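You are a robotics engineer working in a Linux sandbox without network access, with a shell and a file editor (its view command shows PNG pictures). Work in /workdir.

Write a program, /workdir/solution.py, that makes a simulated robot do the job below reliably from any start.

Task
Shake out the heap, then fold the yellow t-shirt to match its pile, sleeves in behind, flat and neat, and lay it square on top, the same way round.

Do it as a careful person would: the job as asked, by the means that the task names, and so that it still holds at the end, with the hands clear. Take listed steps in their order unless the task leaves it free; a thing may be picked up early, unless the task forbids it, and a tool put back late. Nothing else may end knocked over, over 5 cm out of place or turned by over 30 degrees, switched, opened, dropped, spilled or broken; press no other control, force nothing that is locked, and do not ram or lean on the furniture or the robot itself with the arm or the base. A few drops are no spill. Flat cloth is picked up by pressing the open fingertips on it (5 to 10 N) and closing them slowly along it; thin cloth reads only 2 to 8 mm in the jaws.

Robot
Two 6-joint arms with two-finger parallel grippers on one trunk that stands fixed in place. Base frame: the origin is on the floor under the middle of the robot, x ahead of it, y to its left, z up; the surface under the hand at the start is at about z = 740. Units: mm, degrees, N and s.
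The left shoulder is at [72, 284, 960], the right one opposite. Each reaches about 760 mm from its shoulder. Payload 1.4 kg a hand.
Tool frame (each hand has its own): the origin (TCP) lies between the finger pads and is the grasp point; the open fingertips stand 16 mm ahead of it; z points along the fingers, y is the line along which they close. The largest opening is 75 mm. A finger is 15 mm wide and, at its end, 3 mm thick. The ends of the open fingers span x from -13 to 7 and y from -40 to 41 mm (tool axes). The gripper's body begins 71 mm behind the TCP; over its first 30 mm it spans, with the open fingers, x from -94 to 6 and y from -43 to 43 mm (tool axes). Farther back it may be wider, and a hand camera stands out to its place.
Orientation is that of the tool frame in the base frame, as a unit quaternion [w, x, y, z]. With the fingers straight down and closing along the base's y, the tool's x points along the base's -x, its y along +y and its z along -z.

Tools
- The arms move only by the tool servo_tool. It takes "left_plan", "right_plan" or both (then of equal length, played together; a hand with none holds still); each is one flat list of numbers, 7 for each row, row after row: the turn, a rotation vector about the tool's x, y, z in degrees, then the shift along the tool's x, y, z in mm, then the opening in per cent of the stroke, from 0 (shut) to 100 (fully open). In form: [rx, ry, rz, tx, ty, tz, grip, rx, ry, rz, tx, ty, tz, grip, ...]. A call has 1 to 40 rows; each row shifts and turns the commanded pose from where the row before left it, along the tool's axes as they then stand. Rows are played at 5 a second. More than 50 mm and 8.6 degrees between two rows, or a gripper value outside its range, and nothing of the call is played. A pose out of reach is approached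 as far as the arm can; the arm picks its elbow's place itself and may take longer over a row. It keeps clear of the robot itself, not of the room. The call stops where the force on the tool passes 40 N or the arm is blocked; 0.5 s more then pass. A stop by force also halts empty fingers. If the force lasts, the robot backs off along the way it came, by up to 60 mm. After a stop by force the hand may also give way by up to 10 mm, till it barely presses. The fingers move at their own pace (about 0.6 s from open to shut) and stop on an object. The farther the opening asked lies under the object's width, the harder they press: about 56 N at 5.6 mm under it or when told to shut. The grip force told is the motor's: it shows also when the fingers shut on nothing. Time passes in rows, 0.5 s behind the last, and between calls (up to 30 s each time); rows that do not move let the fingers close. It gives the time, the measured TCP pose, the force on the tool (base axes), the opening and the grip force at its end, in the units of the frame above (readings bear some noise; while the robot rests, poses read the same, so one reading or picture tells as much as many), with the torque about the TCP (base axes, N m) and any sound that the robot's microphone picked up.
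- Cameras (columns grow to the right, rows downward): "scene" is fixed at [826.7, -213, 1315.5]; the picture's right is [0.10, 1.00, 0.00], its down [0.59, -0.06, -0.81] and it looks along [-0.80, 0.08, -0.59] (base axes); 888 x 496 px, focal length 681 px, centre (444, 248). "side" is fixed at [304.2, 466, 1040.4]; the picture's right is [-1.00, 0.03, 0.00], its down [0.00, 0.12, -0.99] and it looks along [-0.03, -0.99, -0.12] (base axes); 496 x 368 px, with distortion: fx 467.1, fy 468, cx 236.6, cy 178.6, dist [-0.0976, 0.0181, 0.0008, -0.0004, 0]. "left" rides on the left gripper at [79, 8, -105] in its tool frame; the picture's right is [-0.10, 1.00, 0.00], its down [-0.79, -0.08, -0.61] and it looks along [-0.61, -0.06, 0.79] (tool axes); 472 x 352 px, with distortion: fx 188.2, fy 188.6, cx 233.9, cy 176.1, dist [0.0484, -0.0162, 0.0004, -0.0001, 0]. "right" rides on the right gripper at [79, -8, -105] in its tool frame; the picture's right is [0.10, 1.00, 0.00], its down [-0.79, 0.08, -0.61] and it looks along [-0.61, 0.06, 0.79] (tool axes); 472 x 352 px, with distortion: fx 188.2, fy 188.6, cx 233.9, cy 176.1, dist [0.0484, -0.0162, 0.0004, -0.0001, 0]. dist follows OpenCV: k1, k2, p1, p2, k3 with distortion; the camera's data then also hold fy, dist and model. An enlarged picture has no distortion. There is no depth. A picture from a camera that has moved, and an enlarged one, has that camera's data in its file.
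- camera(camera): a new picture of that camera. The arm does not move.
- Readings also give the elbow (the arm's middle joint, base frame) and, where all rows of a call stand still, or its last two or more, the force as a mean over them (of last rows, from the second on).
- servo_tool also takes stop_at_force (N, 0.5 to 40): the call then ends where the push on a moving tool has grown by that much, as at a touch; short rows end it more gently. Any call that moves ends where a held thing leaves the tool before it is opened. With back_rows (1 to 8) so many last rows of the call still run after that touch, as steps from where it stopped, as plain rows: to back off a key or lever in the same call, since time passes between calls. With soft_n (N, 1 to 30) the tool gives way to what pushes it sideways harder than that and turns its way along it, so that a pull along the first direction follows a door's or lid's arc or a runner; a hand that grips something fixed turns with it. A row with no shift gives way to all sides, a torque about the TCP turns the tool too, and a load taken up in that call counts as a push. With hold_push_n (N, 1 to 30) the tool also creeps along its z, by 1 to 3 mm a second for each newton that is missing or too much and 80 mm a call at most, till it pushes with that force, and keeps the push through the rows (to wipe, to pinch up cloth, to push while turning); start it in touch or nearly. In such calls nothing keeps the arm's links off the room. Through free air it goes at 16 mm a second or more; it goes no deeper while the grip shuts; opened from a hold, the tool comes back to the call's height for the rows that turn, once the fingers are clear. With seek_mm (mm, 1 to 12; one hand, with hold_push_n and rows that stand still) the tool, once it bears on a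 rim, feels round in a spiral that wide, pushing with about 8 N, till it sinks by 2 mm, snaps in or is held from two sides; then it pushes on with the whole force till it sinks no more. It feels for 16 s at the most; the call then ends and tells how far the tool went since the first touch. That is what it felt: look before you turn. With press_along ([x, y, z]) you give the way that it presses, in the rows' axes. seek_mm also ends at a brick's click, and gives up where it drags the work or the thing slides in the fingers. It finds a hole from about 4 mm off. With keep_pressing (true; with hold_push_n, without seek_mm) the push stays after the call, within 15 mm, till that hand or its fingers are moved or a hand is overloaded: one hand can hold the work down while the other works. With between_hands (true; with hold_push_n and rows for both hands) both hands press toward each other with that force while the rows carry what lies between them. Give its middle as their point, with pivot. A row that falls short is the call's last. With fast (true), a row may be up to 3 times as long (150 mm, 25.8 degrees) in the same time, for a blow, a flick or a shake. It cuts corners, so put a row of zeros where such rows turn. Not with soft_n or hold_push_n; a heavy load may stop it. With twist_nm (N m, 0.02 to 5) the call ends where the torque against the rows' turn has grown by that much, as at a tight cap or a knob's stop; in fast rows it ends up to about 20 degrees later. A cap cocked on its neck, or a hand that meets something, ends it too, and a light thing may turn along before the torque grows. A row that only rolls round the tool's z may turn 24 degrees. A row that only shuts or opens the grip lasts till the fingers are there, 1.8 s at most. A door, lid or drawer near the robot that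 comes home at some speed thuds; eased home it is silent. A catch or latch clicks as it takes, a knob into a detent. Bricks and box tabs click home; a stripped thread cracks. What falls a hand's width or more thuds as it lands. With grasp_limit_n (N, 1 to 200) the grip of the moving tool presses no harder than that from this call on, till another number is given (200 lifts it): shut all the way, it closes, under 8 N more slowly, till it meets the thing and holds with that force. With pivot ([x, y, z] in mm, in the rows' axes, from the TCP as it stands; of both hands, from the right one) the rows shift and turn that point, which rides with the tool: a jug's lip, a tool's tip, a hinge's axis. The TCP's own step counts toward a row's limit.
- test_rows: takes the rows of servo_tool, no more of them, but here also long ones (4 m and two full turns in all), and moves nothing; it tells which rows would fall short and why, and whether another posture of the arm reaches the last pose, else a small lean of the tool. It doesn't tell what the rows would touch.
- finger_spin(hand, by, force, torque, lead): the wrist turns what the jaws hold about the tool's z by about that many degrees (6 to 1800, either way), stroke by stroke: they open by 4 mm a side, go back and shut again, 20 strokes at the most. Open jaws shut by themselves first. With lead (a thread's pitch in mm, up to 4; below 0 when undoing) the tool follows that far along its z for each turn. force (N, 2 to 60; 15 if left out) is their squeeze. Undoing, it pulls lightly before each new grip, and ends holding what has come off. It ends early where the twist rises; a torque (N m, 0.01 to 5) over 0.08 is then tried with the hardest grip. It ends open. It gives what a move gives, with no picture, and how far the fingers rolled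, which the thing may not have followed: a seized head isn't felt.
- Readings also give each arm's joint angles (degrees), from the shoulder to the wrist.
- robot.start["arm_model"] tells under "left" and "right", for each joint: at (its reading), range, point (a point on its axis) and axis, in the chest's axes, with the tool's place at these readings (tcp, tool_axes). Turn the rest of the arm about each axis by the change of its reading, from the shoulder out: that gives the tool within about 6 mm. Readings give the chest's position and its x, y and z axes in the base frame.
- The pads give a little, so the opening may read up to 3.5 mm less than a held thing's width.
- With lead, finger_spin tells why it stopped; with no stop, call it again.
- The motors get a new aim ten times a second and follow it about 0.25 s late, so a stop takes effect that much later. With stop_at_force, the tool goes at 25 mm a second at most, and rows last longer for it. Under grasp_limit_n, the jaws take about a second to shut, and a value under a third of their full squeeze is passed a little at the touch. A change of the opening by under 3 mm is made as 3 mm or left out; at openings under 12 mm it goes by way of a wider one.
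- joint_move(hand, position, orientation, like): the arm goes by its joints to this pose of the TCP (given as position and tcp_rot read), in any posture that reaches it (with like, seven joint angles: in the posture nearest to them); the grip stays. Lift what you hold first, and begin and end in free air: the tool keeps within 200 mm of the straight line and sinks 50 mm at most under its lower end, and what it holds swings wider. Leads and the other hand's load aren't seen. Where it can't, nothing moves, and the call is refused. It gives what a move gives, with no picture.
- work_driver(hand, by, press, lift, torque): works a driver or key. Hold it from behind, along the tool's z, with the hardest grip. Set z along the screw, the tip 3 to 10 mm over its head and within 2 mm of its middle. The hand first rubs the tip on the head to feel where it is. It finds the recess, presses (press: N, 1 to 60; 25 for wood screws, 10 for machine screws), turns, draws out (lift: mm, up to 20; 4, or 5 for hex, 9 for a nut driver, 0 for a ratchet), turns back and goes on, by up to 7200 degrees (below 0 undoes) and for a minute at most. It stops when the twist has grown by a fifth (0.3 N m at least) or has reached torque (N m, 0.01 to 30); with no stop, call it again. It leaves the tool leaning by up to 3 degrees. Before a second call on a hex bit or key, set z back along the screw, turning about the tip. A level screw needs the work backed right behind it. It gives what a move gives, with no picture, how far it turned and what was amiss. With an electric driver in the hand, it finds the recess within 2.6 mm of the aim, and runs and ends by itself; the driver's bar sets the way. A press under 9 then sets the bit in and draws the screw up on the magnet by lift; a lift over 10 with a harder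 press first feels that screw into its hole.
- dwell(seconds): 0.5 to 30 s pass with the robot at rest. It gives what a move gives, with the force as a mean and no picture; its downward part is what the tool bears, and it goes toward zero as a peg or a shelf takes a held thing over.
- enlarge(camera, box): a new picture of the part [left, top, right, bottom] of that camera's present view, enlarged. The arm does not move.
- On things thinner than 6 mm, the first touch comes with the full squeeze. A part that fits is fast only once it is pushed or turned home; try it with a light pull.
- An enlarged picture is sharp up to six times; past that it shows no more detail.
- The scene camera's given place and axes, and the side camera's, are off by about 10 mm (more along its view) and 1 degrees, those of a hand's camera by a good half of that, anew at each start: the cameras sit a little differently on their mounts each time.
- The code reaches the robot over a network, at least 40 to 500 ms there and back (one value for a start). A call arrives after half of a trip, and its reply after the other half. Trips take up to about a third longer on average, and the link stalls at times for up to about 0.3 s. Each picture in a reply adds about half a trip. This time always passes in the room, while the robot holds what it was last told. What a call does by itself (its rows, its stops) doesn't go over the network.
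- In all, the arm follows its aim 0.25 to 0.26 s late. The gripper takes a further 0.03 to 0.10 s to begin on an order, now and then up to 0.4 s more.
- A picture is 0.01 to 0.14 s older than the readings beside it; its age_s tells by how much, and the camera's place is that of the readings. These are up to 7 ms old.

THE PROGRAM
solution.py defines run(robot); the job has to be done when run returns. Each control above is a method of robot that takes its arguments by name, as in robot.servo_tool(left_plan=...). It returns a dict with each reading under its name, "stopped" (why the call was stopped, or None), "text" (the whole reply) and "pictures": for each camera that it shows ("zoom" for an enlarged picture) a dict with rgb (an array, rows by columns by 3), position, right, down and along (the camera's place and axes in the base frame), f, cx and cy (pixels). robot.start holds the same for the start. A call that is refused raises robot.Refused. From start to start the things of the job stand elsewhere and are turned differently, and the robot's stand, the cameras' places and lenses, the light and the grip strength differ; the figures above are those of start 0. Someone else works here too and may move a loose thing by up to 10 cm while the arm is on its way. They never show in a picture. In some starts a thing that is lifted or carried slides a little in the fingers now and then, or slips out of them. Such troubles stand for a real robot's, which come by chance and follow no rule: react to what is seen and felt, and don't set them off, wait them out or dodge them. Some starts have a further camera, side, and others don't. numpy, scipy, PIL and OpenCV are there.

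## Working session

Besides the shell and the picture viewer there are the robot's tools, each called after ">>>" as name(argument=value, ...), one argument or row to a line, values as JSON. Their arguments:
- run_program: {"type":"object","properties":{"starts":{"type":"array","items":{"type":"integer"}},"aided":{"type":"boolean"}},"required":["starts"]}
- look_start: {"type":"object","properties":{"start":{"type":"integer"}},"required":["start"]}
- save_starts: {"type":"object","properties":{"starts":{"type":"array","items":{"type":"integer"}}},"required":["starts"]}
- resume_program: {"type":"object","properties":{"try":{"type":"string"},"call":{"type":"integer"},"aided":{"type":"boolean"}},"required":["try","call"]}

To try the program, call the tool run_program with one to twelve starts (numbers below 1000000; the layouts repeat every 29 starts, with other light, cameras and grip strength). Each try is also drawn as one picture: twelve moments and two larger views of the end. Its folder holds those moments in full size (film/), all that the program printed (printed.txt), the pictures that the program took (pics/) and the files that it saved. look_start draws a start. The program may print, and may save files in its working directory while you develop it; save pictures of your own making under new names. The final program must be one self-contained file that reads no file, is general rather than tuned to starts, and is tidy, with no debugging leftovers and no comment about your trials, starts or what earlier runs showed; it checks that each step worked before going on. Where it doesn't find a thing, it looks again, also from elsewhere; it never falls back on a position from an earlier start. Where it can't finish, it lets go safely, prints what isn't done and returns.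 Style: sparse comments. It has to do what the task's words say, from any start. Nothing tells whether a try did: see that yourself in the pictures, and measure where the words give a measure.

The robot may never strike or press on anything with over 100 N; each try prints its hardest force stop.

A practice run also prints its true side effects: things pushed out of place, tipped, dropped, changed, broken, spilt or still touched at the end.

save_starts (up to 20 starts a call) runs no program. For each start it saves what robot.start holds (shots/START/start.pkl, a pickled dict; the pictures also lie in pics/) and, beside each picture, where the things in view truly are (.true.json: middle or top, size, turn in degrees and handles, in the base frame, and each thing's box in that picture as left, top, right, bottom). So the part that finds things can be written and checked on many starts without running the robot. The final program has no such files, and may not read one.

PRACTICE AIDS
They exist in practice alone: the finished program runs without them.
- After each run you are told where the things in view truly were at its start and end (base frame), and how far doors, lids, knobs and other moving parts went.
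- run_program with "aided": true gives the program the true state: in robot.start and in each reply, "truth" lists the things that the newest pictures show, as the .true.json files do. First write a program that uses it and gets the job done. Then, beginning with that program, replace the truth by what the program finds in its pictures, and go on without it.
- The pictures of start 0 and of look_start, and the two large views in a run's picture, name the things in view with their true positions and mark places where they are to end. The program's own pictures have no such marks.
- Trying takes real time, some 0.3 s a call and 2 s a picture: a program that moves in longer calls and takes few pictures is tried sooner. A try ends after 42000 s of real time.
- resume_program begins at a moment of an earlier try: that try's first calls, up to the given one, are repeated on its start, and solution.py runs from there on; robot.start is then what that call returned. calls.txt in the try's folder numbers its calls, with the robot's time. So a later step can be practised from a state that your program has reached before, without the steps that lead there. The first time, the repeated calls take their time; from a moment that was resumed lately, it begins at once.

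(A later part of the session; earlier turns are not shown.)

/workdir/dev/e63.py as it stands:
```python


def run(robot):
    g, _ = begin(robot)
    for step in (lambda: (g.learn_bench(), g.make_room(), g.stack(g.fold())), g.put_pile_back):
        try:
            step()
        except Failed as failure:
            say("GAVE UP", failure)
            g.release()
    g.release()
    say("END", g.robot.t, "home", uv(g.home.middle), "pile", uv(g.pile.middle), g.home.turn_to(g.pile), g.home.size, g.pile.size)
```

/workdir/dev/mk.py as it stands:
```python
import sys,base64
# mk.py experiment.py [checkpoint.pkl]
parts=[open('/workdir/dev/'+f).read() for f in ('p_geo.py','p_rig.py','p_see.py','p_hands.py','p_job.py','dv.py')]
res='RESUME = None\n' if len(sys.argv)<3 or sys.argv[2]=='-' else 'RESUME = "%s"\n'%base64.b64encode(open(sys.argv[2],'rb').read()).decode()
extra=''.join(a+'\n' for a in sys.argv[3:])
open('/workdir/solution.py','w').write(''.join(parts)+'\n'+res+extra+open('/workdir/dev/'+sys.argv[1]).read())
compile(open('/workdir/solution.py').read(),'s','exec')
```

```bash
cd /workdir/dev && wc -l p_*.py dv.py e63.py mk.py && cat p_job.py
```

```text
  289 p_geo.py
  299 p_hands.py
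  454 p_job.py
  200 p_rig.py
  272 p_see.py
  177 dv.py
   12 e63.py
    7 mk.py
 1710 total


# ---------------------------------------------------------------- pushing a stack

GYRATION = 77.0


def as_complex(xy):
    return xy[0] + 1j * xy[1]


def as_point(z):
    return np.stack([np.real(z), np.imag(z)], -1)


def pushed(middle, collar, size, side, lever, travel):
    """A stack pushed on one side, lever mm left of its middle: its middle and collar, and the finger's place and way (all complex)."""
    turn = -travel * lever / GYRATION ** 2
    facing = collar * 1j ** side
    middle = middle + travel * np.sinc(turn / 2 / np.pi) * facing * np.exp(1j * (turn / 2 - lever / 370))
    facing = facing * np.exp(1j * turn)
    return middle, collar * np.exp(1j * turn), middle + facing * (1j * lever - 8 - size[1 - side % 2] / 2), facing


def best_push(pile, goal, mm, degrees, margin):
    """The first of at most two pushes that bring the pile nearest to goal, or None if it is near enough."""
    pushes = np.array(list(itertools.product(range(4), range(-54, 55, 9), range(30, 230, 15)))).T

    def miss(middle, collar):
        return (abs(middle - as_complex(goal.middle)) / mm) ** 2 + (np.angle(collar / as_complex(goal.collar), deg=True) / degrees) ** 2

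    def outcomes(*place):
        cost = 0.7 + (pushes[2] / 250) ** 2
        for share in (0, 0.5, 1):
            middle, collar, finger, facing = pushed(*place, pile.size, *pushes[:2], share * pushes[2])
            out = finger - as_complex(BASE["right"])
            askew = abs(np.angle(facing / out, deg=True)) > np.interp(abs(out), [560, 700], [100, 45])
            cost = cost + 1e4 * (askew | (abs(out) > 718) | (share * sample(margin, as_point(middle)) < share * 58))
        return middle, collar, cost

    now = as_complex(pile.middle), as_complex(pile.collar)
    middle, collar, cost = outcomes(*now)
    allowed = np.nonzero(cost < 1e4)[0]
    *later, more = outcomes(middle[allowed, None], collar[allowed, None])
    totals = cost[allowed] + np.minimum(miss(middle, collar)[allowed], (more + miss(*later)).min(1))
    return pushes[:, allowed[totals.argmin()]] if len(allowed) and totals.min() < miss(*now) else None


# ---------------------------------------------------------------- the job

WIDTH, OVER, PLUMP = 164.0, 17.0, (16.0, -4.0)


class Job(Hands):
    home, stacked = None, False

    def spot(self, along, inset):
        return self.along * along + self.into * (self.edge + inset)

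    def learn_bench(self):
        views = self.calibrate()
        self.note("views", "cal", views)
        top, raised = TopView(views), TopView(views, 30)
        surface = pieces(grown(grown(top.surely_table, -4), 4))[0]
        self.front = front_edge(surface)
        self.into, self.along, self.edge = self.front[:2], left_of(self.front[:2]), self.front[2]
        self.margin = -distances(inside(cv2.convexHull(outline(surface).astype(np.float32))[:, 0]))
        found = [m for m in pieces(raised.cloth, 9000) if (raised.yellow & m).sum() > 0.7 * m.sum()]
        if len(found) < 2:
            raise Failed("the heap and the pile were not both found")
        pile = max(found, key=lambda m: Box(m, self.into).fill + (raised.blue & m).sum() * 1e-3)
        heap = next(m for m in found if m is not pile)
        self.middle = GRID[heap].mean(0)
        clutter = ~top.table & (top.quality > 0.2) & (GRID @ self.into > self.edge + 50) & (GRID @ self.along < self.middle @ self.along)
        self.clutter = grown(grown(clutter & ~grown(heap, 45), -6), 6)
        self.home = self.pile = self.find(GRID[pile].mean(0), self.level)

    def find(self, xy, height, collar=None):
        """Measures a folded stack near xy, looking again from elsewhere if it is not well in view."""
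        for aside in (0, 0, 90, -180):
            xy = xy + aside * self.along
            try:
                views = self.inspect(xy)
                self.note("views", "find", views)
                box = measure(views, xy, height, collar)
            except Failed:
                continue
            self.note("box", box)
            cut_off = len(box.hidden) > 200
            if np.linalg.norm(box.middle - xy) < 70 and min(box.size) > 135 and not cut_off:
                return box
            xy = box.middle + 30 * unit(box.hidden.mean(0) - box.middle) if cut_off else box.middle
        raise Failed("the folded shirts are not to be seen")

    def map_shirt(self):
        top = TopView(self.views, 4)
        found = pieces(top.cloth & ~grown(self.clutter, 10) & ~grown(self.pile.mask, 14), 9000)
        if found:
            self.mask = min(found, key=lambda m: np.linalg.norm(GRID[m] - self.middle, axis=1).min())
            self.middle, self.print_up = GRID[self.mask].mean(0), (top.red & self.mask).sum() > 40
            self.cloth = GRID[self.mask & (GRID @ self.into > self.edge + 6)]
        return bool(found)

    def look_at_shirt(self, xy=None):
        self.middle = self.middle if xy is None else xy
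        for xy in (self.middle, self.spot(60, 150), self.spot(250, 200)):
            self.views = self.survey(xy)
            self.note("views", "shirt", self.views)
            if self.map_shirt():
                if self.mask.sum() * CELL ** 2 > 55000:
                    align(self.views, self.mask)
                    self.map_shirt()
                return self.note("checkpoint")
        raise Failed("the shirt is not to be seen")

    def release(self):
        """Puts down what the hands hold and clears them."""
        held = [h for h in BASE if self.grip[h] < 5 and self.holding(h) and self.target(h)[0][2] > TABLE + 170]
        with suppress(Failed):
            if held:
                self.put_down(held)
        self.go(**{h: [(None, None, 60, 2)] for h in BASE})
        for clear in (lambda: self.rise(*BASE), self.clear_left, lambda: self.park("right"), self.clear_left):
            with suppress(Failed):
                clear()

    def put_down(self, hands):
        self.take_line()
        for free in set(BASE) - set(hands):
            self.park(free)
            self.apart = 0
        rows = [self.line(self.spot(along, 140), height, self.into) for along, height in ((260, 380), (60, 60))]
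        self.go(speed=40, **{h: self.both(rows)[h] for h in hands})

    def attempt(self, step, *arguments):
        """Runs a step, and tells whether it went through; after a failure the hands are clear."""
        try:
            step(*arguments)
            return True
        except Failed as failure:
            self.note("FAILED", failure)
            self.release()
            return False

    # -- the pile

    def find_pile(self, xy, collar):
        self.pile = self.find(xy, self.level + 32, collar) if self.stacked else self.find(xy, self.level)

    def draw_pile(self, goal, within):
        for _ in range(3):
            if np.linalg.norm(self.pile.middle - goal) < within:
                return
            self.attempt(self.draw, self.pile.middle, goal)
            self.find_pile(goal, self.pile.collar)

    def push_pile(self, goal, mm, degrees):
        for _ in range(6):
            push = best_push(self.pile, goal, mm, degrees, self.margin)
            if push is None:
                return
            place = as_complex(self.pile.middle), as_complex(self.pile.collar)
            middle, collar, finger, facing = (as_point(z) for z in pushed(*place, self.home.size, *push[:2], np.linspace(0, push[2], 8)))
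            self.note("push", push, uv(middle[-1]), 45 - heading(collar[-1]))
            self.attempt(self.shunt, list(zip(finger, facing)))
            self.find_pile(middle[-1], collar[-3])

    def put_pile_back(self):
        self.find_pile(self.pile.middle, self.pile.collar)
        self.note("checkpoint")
        self.push_pile(self.home, 22, 14)
        if np.linalg.norm(self.pile.middle - self.home.middle) > 45 or abs(self.pile.turn_to(self.home)) > 27:
            raise Failed("the pile is not back in its place")

    def make_room(self):
        """Pushes the pile along the table, as far as it can be fetched from, if it stands where the shirt has to lie."""
        for shift in np.arange(350 - (GRID[self.pile.mask] @ self.along).min(), 35, -10):
            goal = self.pile.middle + shift * self.along
            if np.linalg.norm(goal - BASE["right"][:2]) < 730 and sample(self.margin, goal[None])[0] > 72:
                return self.push_pile(self.pile.moved(goal, 0), 26, 40)

    # -- shaking out

    def first_free(self, inset, width, room):
        """How far along the table a line across it keeps that much room to the other things."""
        for along in range(-140, 100, 10):
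            if not sample(self.clutter, np.linspace(self.spot(along - room, inset), self.spot(along - room, inset + width), 40)).any():
                return along
        raise Failed("there is no room for the shirt")

    def lane(self, along, inset, angle, length):
        """The way of the held edge as the shirt is drawn out: between the pile and the other things, and within reach."""
        limit, across = (GRID[self.pile.mask] @ self.along).min() + 15, toward(heading(self.into) - angle)
        first = max(self.first_free(inset - 150, 380, 52 + 3 * angle), min(along, int(limit - length - 25)))
        for along, depth, spare in itertools.product(range(first, 90, 15), np.arange(inset, 120, -20), (65, 25)):
            end, back = self.spot(along, depth), left_of(across)
            run = np.clip(limit - along, length + 25, length + spare)
            steps = (run, length + 50), (run - 12, length - 50), (length * 0.6, length * 0.42), (50, 28), (0, 6), (-10, 60)
            rows = [self.line(end + back * short, height, across) for short, height in steps]
            if all(lean_for("left", *row["left"][:2], self.front) is not None for row in rows[:-1]) and self.possible(**self.both(rows)):
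                self.note("lane", uv(end), run, self.apart)
                return rows[:-1], end
        raise Failed("there is no room to lay the shirt out")

    def shake_and_lay(self, along, inset, angle, step):
        """Lifts what both hands hold, stretches and shakes it, and draws it out over the table, away from the pile."""
        across, length = toward(heading(self.into) - angle), HEM[1]
        self.take_line()
        now, self.apart = {h: self.target(h)[0] for h in BASE}, max(self.apart, 190)
        over = self.spot(230, min(inset + 20, 600 - self.edge))
        shift = np.r_[(over - (now["left"] + now["right"])[:2] / 2) * 0.3, 140]
        path = lambda *points: self.both([self.line(xy, height, across) for xy, height in points])
        halfway = self.line(over - shift[:2], 280, unit(across + unit((now["right"] - now["left"])[:2])))
        self.go(speed=55, **self.both([{h: (now[h] + shift, None, None) for h in BASE}, halfway, self.line(over, length + 40, across)]))
        self.stretch(over, length + 40, across, step)
        self.note("hung", *BASE)
        if not self.holding(*BASE):
            raise Failed("the shirt slipped out of the fingers")
        self.go(speed=140, turn=20, **path(*[(over, length + lift) for lift in (120, 25, 120, 25, 50)]))
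        length = np.interp(self.apart, [300, 400], [length, length - 70])
        rows, end = self.lane(along, inset, angle, length)
        self.go(speed=25, **self.both(rows[:1]))
        self.go(speed=42, **self.both(rows[1:]))
        self.note("laid", *BASE)
        self.middle = end + left_of(across) * length / 2
        return across

    def take_ends(self, way, depth=23):
        left, right = extreme(self.cloth, -way, depth), extreme(self.cloth, way, depth)
        self.pinch(left=Grip(left, toward(radial("left", left) + 90), 0, 25), right=Grip(right, way, 0, 45, -40))

    def change_hands(self):
        """Swings the right hand's end of the laid shirt round the left hand's; then each hand takes what the other held."""
        pivot = self.spot(-30, 50)
        radius = min(self.apart - 25, (GRID[self.pile.mask] @ self.along).min() - 25)
        arc = [at(pivot + radius * toward(heading(self.along) - angle), height) for angle, height in ((72, 60), (50, 110), (28, 90), (12, 40), (4, 8))]
        path = [(p, (10, 0, self.target("right")[1][2]), None) for p in arc]
        self.go(speed=30, left=[(at(pivot, 8), None, None)], right=path[:1])
        self.let_go(left=-0.5 * self.into)
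        self.clear_left()
        self.go(speed=35, right=path[1:])
        self.let_go(right=-0.5 * self.into)
        self.look_at_shirt(self.spot(140, 150))
        self.take_ends(-self.along, 34)

    def open_heap(self, way, turn):
        """Shakes the shirt out by its two ends along way; with turn, once more with the ends in the other hands."""
        self.take_ends(way)
        lane = -70, np.clip(530 - self.edge, 125, 180), 3, 50
        self.shake_and_lay(*lane)
        if turn:
            self.change_hands()
            self.shake_and_lay(*lane)
        self.let_go(left=np.zeros(2), right=-0.4 * self.along)
        self.clear_left()

    def print_faces(self, way):
        red = np.vstack([v.on_plane(np.argwhere((classes(v)[..., 2] > 0.5) & v.clear)[:, ::-1], 25) for v in self.views]) - self.middle
        red = red[np.linalg.norm(red, axis=1) < 120]
        return len(red) > 15 and np.median(red @ way) > 0

    def lay_by_end(self, down):
        """Takes the two corners at the end that down points to and lays the shirt again."""
        far = left_of(down) * np.sign(left_of(down) @ (self.into - 1.5 * self.along))
        end = self.cloth[self.cloth @ down > (self.cloth @ down).max() - 130]
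        near = from_rim(self.mask, from_rim(self.mask, extreme(end, down - far, 60), -far, 35), down, 18)
        self.pinch(left=Grip(near, down), right=Grip(extreme(end, down + far, 26), down + far, 11, 60, -20 * np.sign(down @ self.along)))
        across = self.shake_and_lay(-95, 190, 14, 20)
        self.go(**{h: [(self.target(h)[0] + UP * (TABLE + 4 - self.position(h)[2]), None, None)] for h in BASE})
        self.note("down", *BASE)
        self.let_go(22, 31, left=-1.35 * unit(left_of(across) + 0.4 * across), right=-1.2 * left_of(across))
        self.clear_left()

    def lay_again(self, shape, tries):
        """Lifts the shirt by the hem if that shows, else by the end that hung lowest, or by two far ends if it lies bunched."""
        levels, crosswise = self.cloth @ self.along, fit_shirt(self.mask, heading(self.into))
        pointed = np.ptp(self.cloth[levels > levels.max() - 90] @ self.into) < 190
        try:
            if shape.flat and self.print_up == (shape.down @ self.along < 0):
                self.open_heap(shape.across * np.sign(shape.across @ self.into), True)
            elif crosswise.error < min(11.5, shape.error - 4):
                self.lay_by_end(crosswise.down * np.sign(crosswise.down @ -self.into))
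            elif shape.misfit(POINTS[:, 1] > 230) < 5 and (shape.share > 0.8 or shape.down @ self.along > 0):
                self.lay_by_end(shape.down)
            elif shape.share > 0.38 and not pointed and tries % 4 < 3:
                self.lay_by_end(self.along)
            else:
                self.open_heap(unit(self.into - (1, 0.5, 2)[tries % 3] * self.along), shape.share < 0.3 and not self.print_faces(-self.along))
        except OutOfReach:
            way = self.spot(150, 100) - self.middle
            self.slide(self.middle, self.middle + unit(way) * np.clip(np.linalg.norm(way), 50, 150), heading(way) + 90, 0)

    def flatten(self):
        """Lays the shirt out until it lies flat on its face, with its neck toward the pile."""
        for tries in range(12):
            self.look_at_shirt()
            shape = fit_shirt(self.mask, heading(self.along))
            sleeves = min(self.half_width(shape, sign, 60, 170) for sign in (1, -1))
            self.note("fit", shape.misfit(PART != "sleeve"), sleeves, shape.misfit(POINTS[:, 1] > 230), shape.share, self.print_up, uv(shape.neck), uv(shape.down * 100))
            if shape.flat and sleeves > 165 and not self.print_up and shape.down @ self.along < 0:
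                return shape
            self.attempt(self.lay_again, shape, tries)
        raise Failed("the shirt could not be laid out flat")

    # -- folding

    def half_width(self, shape, sign, top, bottom):
        """How far the cloth reaches out on one side, between two levels below the neck."""
        across, down = (shape.local(GRID[self.mask]) * [sign, 1]).T
        return np.percentile([across[abs(down - level) < 5].max(initial=0) for level in range(top, bottom, 10)], 70)

    def fold_edge(self, shape, sign, xy, normal, line, arch, rise):
        """Takes the edge at xy and turns it over a line that far from the shirt's middle."""
        self.note("edge", uv(xy), shape.local(xy), line)
        self.pinch(right=Grip(xy, normal, 11, 35, -35))
        across, down = shape.local(self.position("right")[:2] - self.shift["right"]) * [sign, 1]
        self.note("held at", across, down)
        self.turn_over(sign * shape.across, shape.place((sign * (2 * line - across), down - rise)) + self.shift["right"], arch)

    def drag(self, shape, way, turn, lead):
        """Slides the shirt by a point ahead of its middle and so far to one side that it also turns; gives its new place."""
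        self.note("drag", uv(way), turn)
        before, length = self.middle, np.linalg.norm(way)
        per_mm = np.degrees(length / (135 ** 2 + lead ** 2))
        lever = np.clip(turn / per_mm, -90, 90) * abs(unit(way) @ shape.across)
        start = before + unit(way) * lead - left_of(unit(way)) * lever
        spin = rot(UP, lever * per_mm)[:2, :2]
        self.attempt(self.slide, start, before + way + spin @ (start - before), heading(shape.down), lever * per_mm)
        self.look_at_shirt(before + way)
        return Shape(self.middle + spin @ (shape.neck - before), spin @ shape.down)

    def bring_to_front(self, shape, side):
        """Draws the shirt to the table's front edge, where both hands reach it; side is the one that still lies open."""
        limit = (GRID[self.pile.mask] @ self.along).min()
        least = self.first_free(20, 200, 30) + HEM[1] / 2
        goal = self.spot(np.clip(limit - 225, least, max(least + 45, 115)), 108)
        for _ in range(2):
            way = goal - shape.place((0, HEM[1] / 2))
            if np.linalg.norm(way) > 30:
                shape = refit(self.drag(shape, way, wrap(heading(-self.along) - heading(shape.down)), 70), self.mask, [side])
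        return shape

    def fold_side(self, shape, sign, line, first):
        """Turns one side in: first the corner of the hem, then the sleeve, which takes the rest along."""
        corners = 0
        for _ in range(6):
            outward, local = sign * shape.across, shape.local(GRID[self.mask]) * [sign, 1]
            sleeve, skirt = (local[:, 0] > 135) & (local[:, 1] < 215), (local[:, 0] > 112) & (local[:, 1] > 320)
            overhang = self.edge + 14 - (GRID[self.mask][sleeve | skirt] @ self.into).min(initial=1e4)
            self.note("side", sign, sleeve.sum(), skirt.sum(), overhang, [self.half_width(shape, sign, a, a + 60) for a in (50, 140, 230, 320)], uv(shape.neck), uv(shape.down * 100))
            if overhang > 0:
                shape = refit(self.drag(shape, (overhang + 18) * self.into, 0, 80), self.mask, [sign, -sign] if first else [sign])
                continue
            if skirt.sum() >= 40 and corners < 3:
                corner = extreme(GRID[self.mask][local[:, 1] > 280], outward + 0.8 * shape.down, 28)
                self.attempt(self.fold_edge, shape, sign, corner, unit(outward + 0.25 * shape.down), WIDTH / 2 - 1 - 7 * corners, 1.0, 18)
                corners += 1
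            elif sleeve.sum() >= 60:
                normal = unit(outward - 0.17 * shape.down)
                self.attempt(self.fold_edge, shape, sign, extreme(GRID[self.mask][sleeve], normal, 28), normal, line, 0.8, 8)
            else:
                return shape
            self.look_at_shirt()
            shape = refit(shape, self.mask, [-sign]) if first else shape
        raise Failed("a side of the shirt would not stay folded")

    def fold_in_half(self, strip, neck):
        """Takes the strip by its shoulders and turns the collar end over onto the hem end."""
        down, far = -strip.collar, strip.across * np.sign(strip.across @ self.into)
        levels = self.cloth @ down
        top, hem = np.percentile(levels, [0.2, 99])
        shoulders, skirt = (np.percentile(self.cloth[abs(levels - level) < 20] @ far, [2, 98]) for level in (top + 60, hem - 60))
        self.pinch(**{h: Grip(from_rim(self.mask, down * (top + 60) + far * side, -down, 14), -down, 11, 30, 30) for h, side in zip(BASE, shoulders + [18, -18])})
        pull = down * np.clip((self.spot(-5, 100) @ down - hem), -100, 0)
        held = {h: self.position(h)[:2] - self.shift[h] for h in BASE}
        aside = dict(zip(BASE, (skirt - shoulders).mean() + np.array([-7, 1])))
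        goals = {h: xy + self.shift[h] + pull + down * (top + hem + OVER - 2 * xy @ down) + far * aside[h] for h, xy in held.items()}
        self.note("half", hem - top, shoulders, skirt, uv(pull), *[(round(xy @ down - top), round(xy @ far)) for xy in held.values()])
        self.turn_over_with_both(down, pull, goals)

    def fold_sides(self, shape):
        far = np.sign(shape.across @ self.into)
        shape = self.bring_to_front(self.fold_side(shape, -far, WIDTH / 2, True), far)
        shape = self.fold_side(shape, far, np.clip(WIDTH - self.half_width(shape, -far, 60, 200), 73, 91), False)
        self.note("box", Box(self.mask, -shape.down))
        return shape

    def matches(self, box):
        return box.fill > 0.86 and np.abs(box.size - self.home.size - PLUMP).max() < 32

    def fold(self):
        """Folds the shirt, and begins anew while it does not match the pile."""
        for rounds_left in (2, 1, 0):
            shape = self.flatten()
            with suppress(Failed):
                shape = self.fold_sides(shape)
                if rounds_left and abs(Box(self.mask, shape.down).size - self.home.size - PLUMP)[0] > 30:
                    continue
                pack = self.halve(shape)
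                if not rounds_left or self.matches(pack) and len(pack.red) > 40:
                    return pack
        raise Failed("the shirt could not be folded")

    def halve(self, shape):
        for _ in range(3):
            strip = Box(self.mask, -shape.down)
            self.attempt(self.fold_in_half, strip, refit(shape, self.mask, []).neck)
            self.look_at_shirt(strip.middle - 90 * strip.collar)
            if Box(self.mask, strip.collar).size[1] < HEM[1] - 60:
                return self.find(self.middle, 22, -strip.collar)
        raise Failed("the shirt could not be folded in half")

    # -- stacking

    def draw_onto(self, pack, pile):
        """Takes the folded shirt by the ends of its fold and draws it up over the pile's collar edge, low so that it stays shut."""
        self.mask, self.cloth = pack.mask, GRID[pack.mask]
        pack = pack.moved(pack.place(0, max(0, 192 - pack.size[1]) / 2), 0)
        near = pack.across * np.sign(pack.across @ -self.into)
        out = {"left": near, "right": -near}
        self.pinch(**{h: Grip(extreme(self.cloth, out[h] - pack.collar, 30) - 4 * out[h], 0.15 * out[h] - pack.collar, 10, 20) for h in BASE})
        local = {h: np.array([pack.across, pack.collar]) @ (self.position(h)[:2] - self.shift[h] + 5 * out[h] - pack.middle) for h in BASE}
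        self.note("held at", local["left"], local["right"])
        rows, travel = [], np.linalg.norm(pile.middle - pack.middle)
        for short, height in ((travel - 12, 10), (215, 50), (160, 66), (110, 80), (60, 90), (25, 66), (5, 32), (-4, 14)):
            box = pack.between(pile, min(1.0, (travel - short) / (travel - 100)))
            box.middle = box.middle + (short - (box.middle - pile.middle) @ pile.collar) * pile.collar
            rows.append(self.pair({h: at(box.place(*local[h]) + self.shift[h], self.level + height) for h in BASE}, pack.turn_to(box)))
        self.go(speed=24, **self.both(rows))
        self.stacked = True
        self.note("laid", *BASE)
        self.note("snap")
        self.let_go(**{h: unit(0.4 * out[h] - pile.collar) for h in BASE})
        self.clear_left()

    def stack(self, pack):
        """Both hands are needed to move the folded shirt, so the pile is brought to where both reach."""
        before = self.pile
        self.find_pile(before.middle, before.collar)
        if np.linalg.norm(self.pile.middle - before.middle) > 30:
            self.home = self.home.moved(self.home.middle + self.pile.middle - before.middle, before.turn_to(self.pile))
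        beside = pack.middle - 240 * pack.collar
        beside += self.into * max(0, self.edge + 100 - beside @ self.into)
        self.draw_pile(self.spot(beside @ self.along + 45, 105), 45)
        self.push_pile(pack.moved(beside + 100 * (self.along + self.into), 0), 130, 12)
        self.draw_pile(beside, 28)
        self.note("checkpoint")
        for _ in range(3):
            pack = self.find(pack.middle, 22, pack.collar)
            if max(pack.size) < 250 and np.linalg.norm(pack.middle - self.pile.middle) > 150:
                self.attempt(self.draw_onto, pack, self.pile)
            if self.stacked:
                return
        raise Failed("the folded shirt could not be laid on its pile")
```

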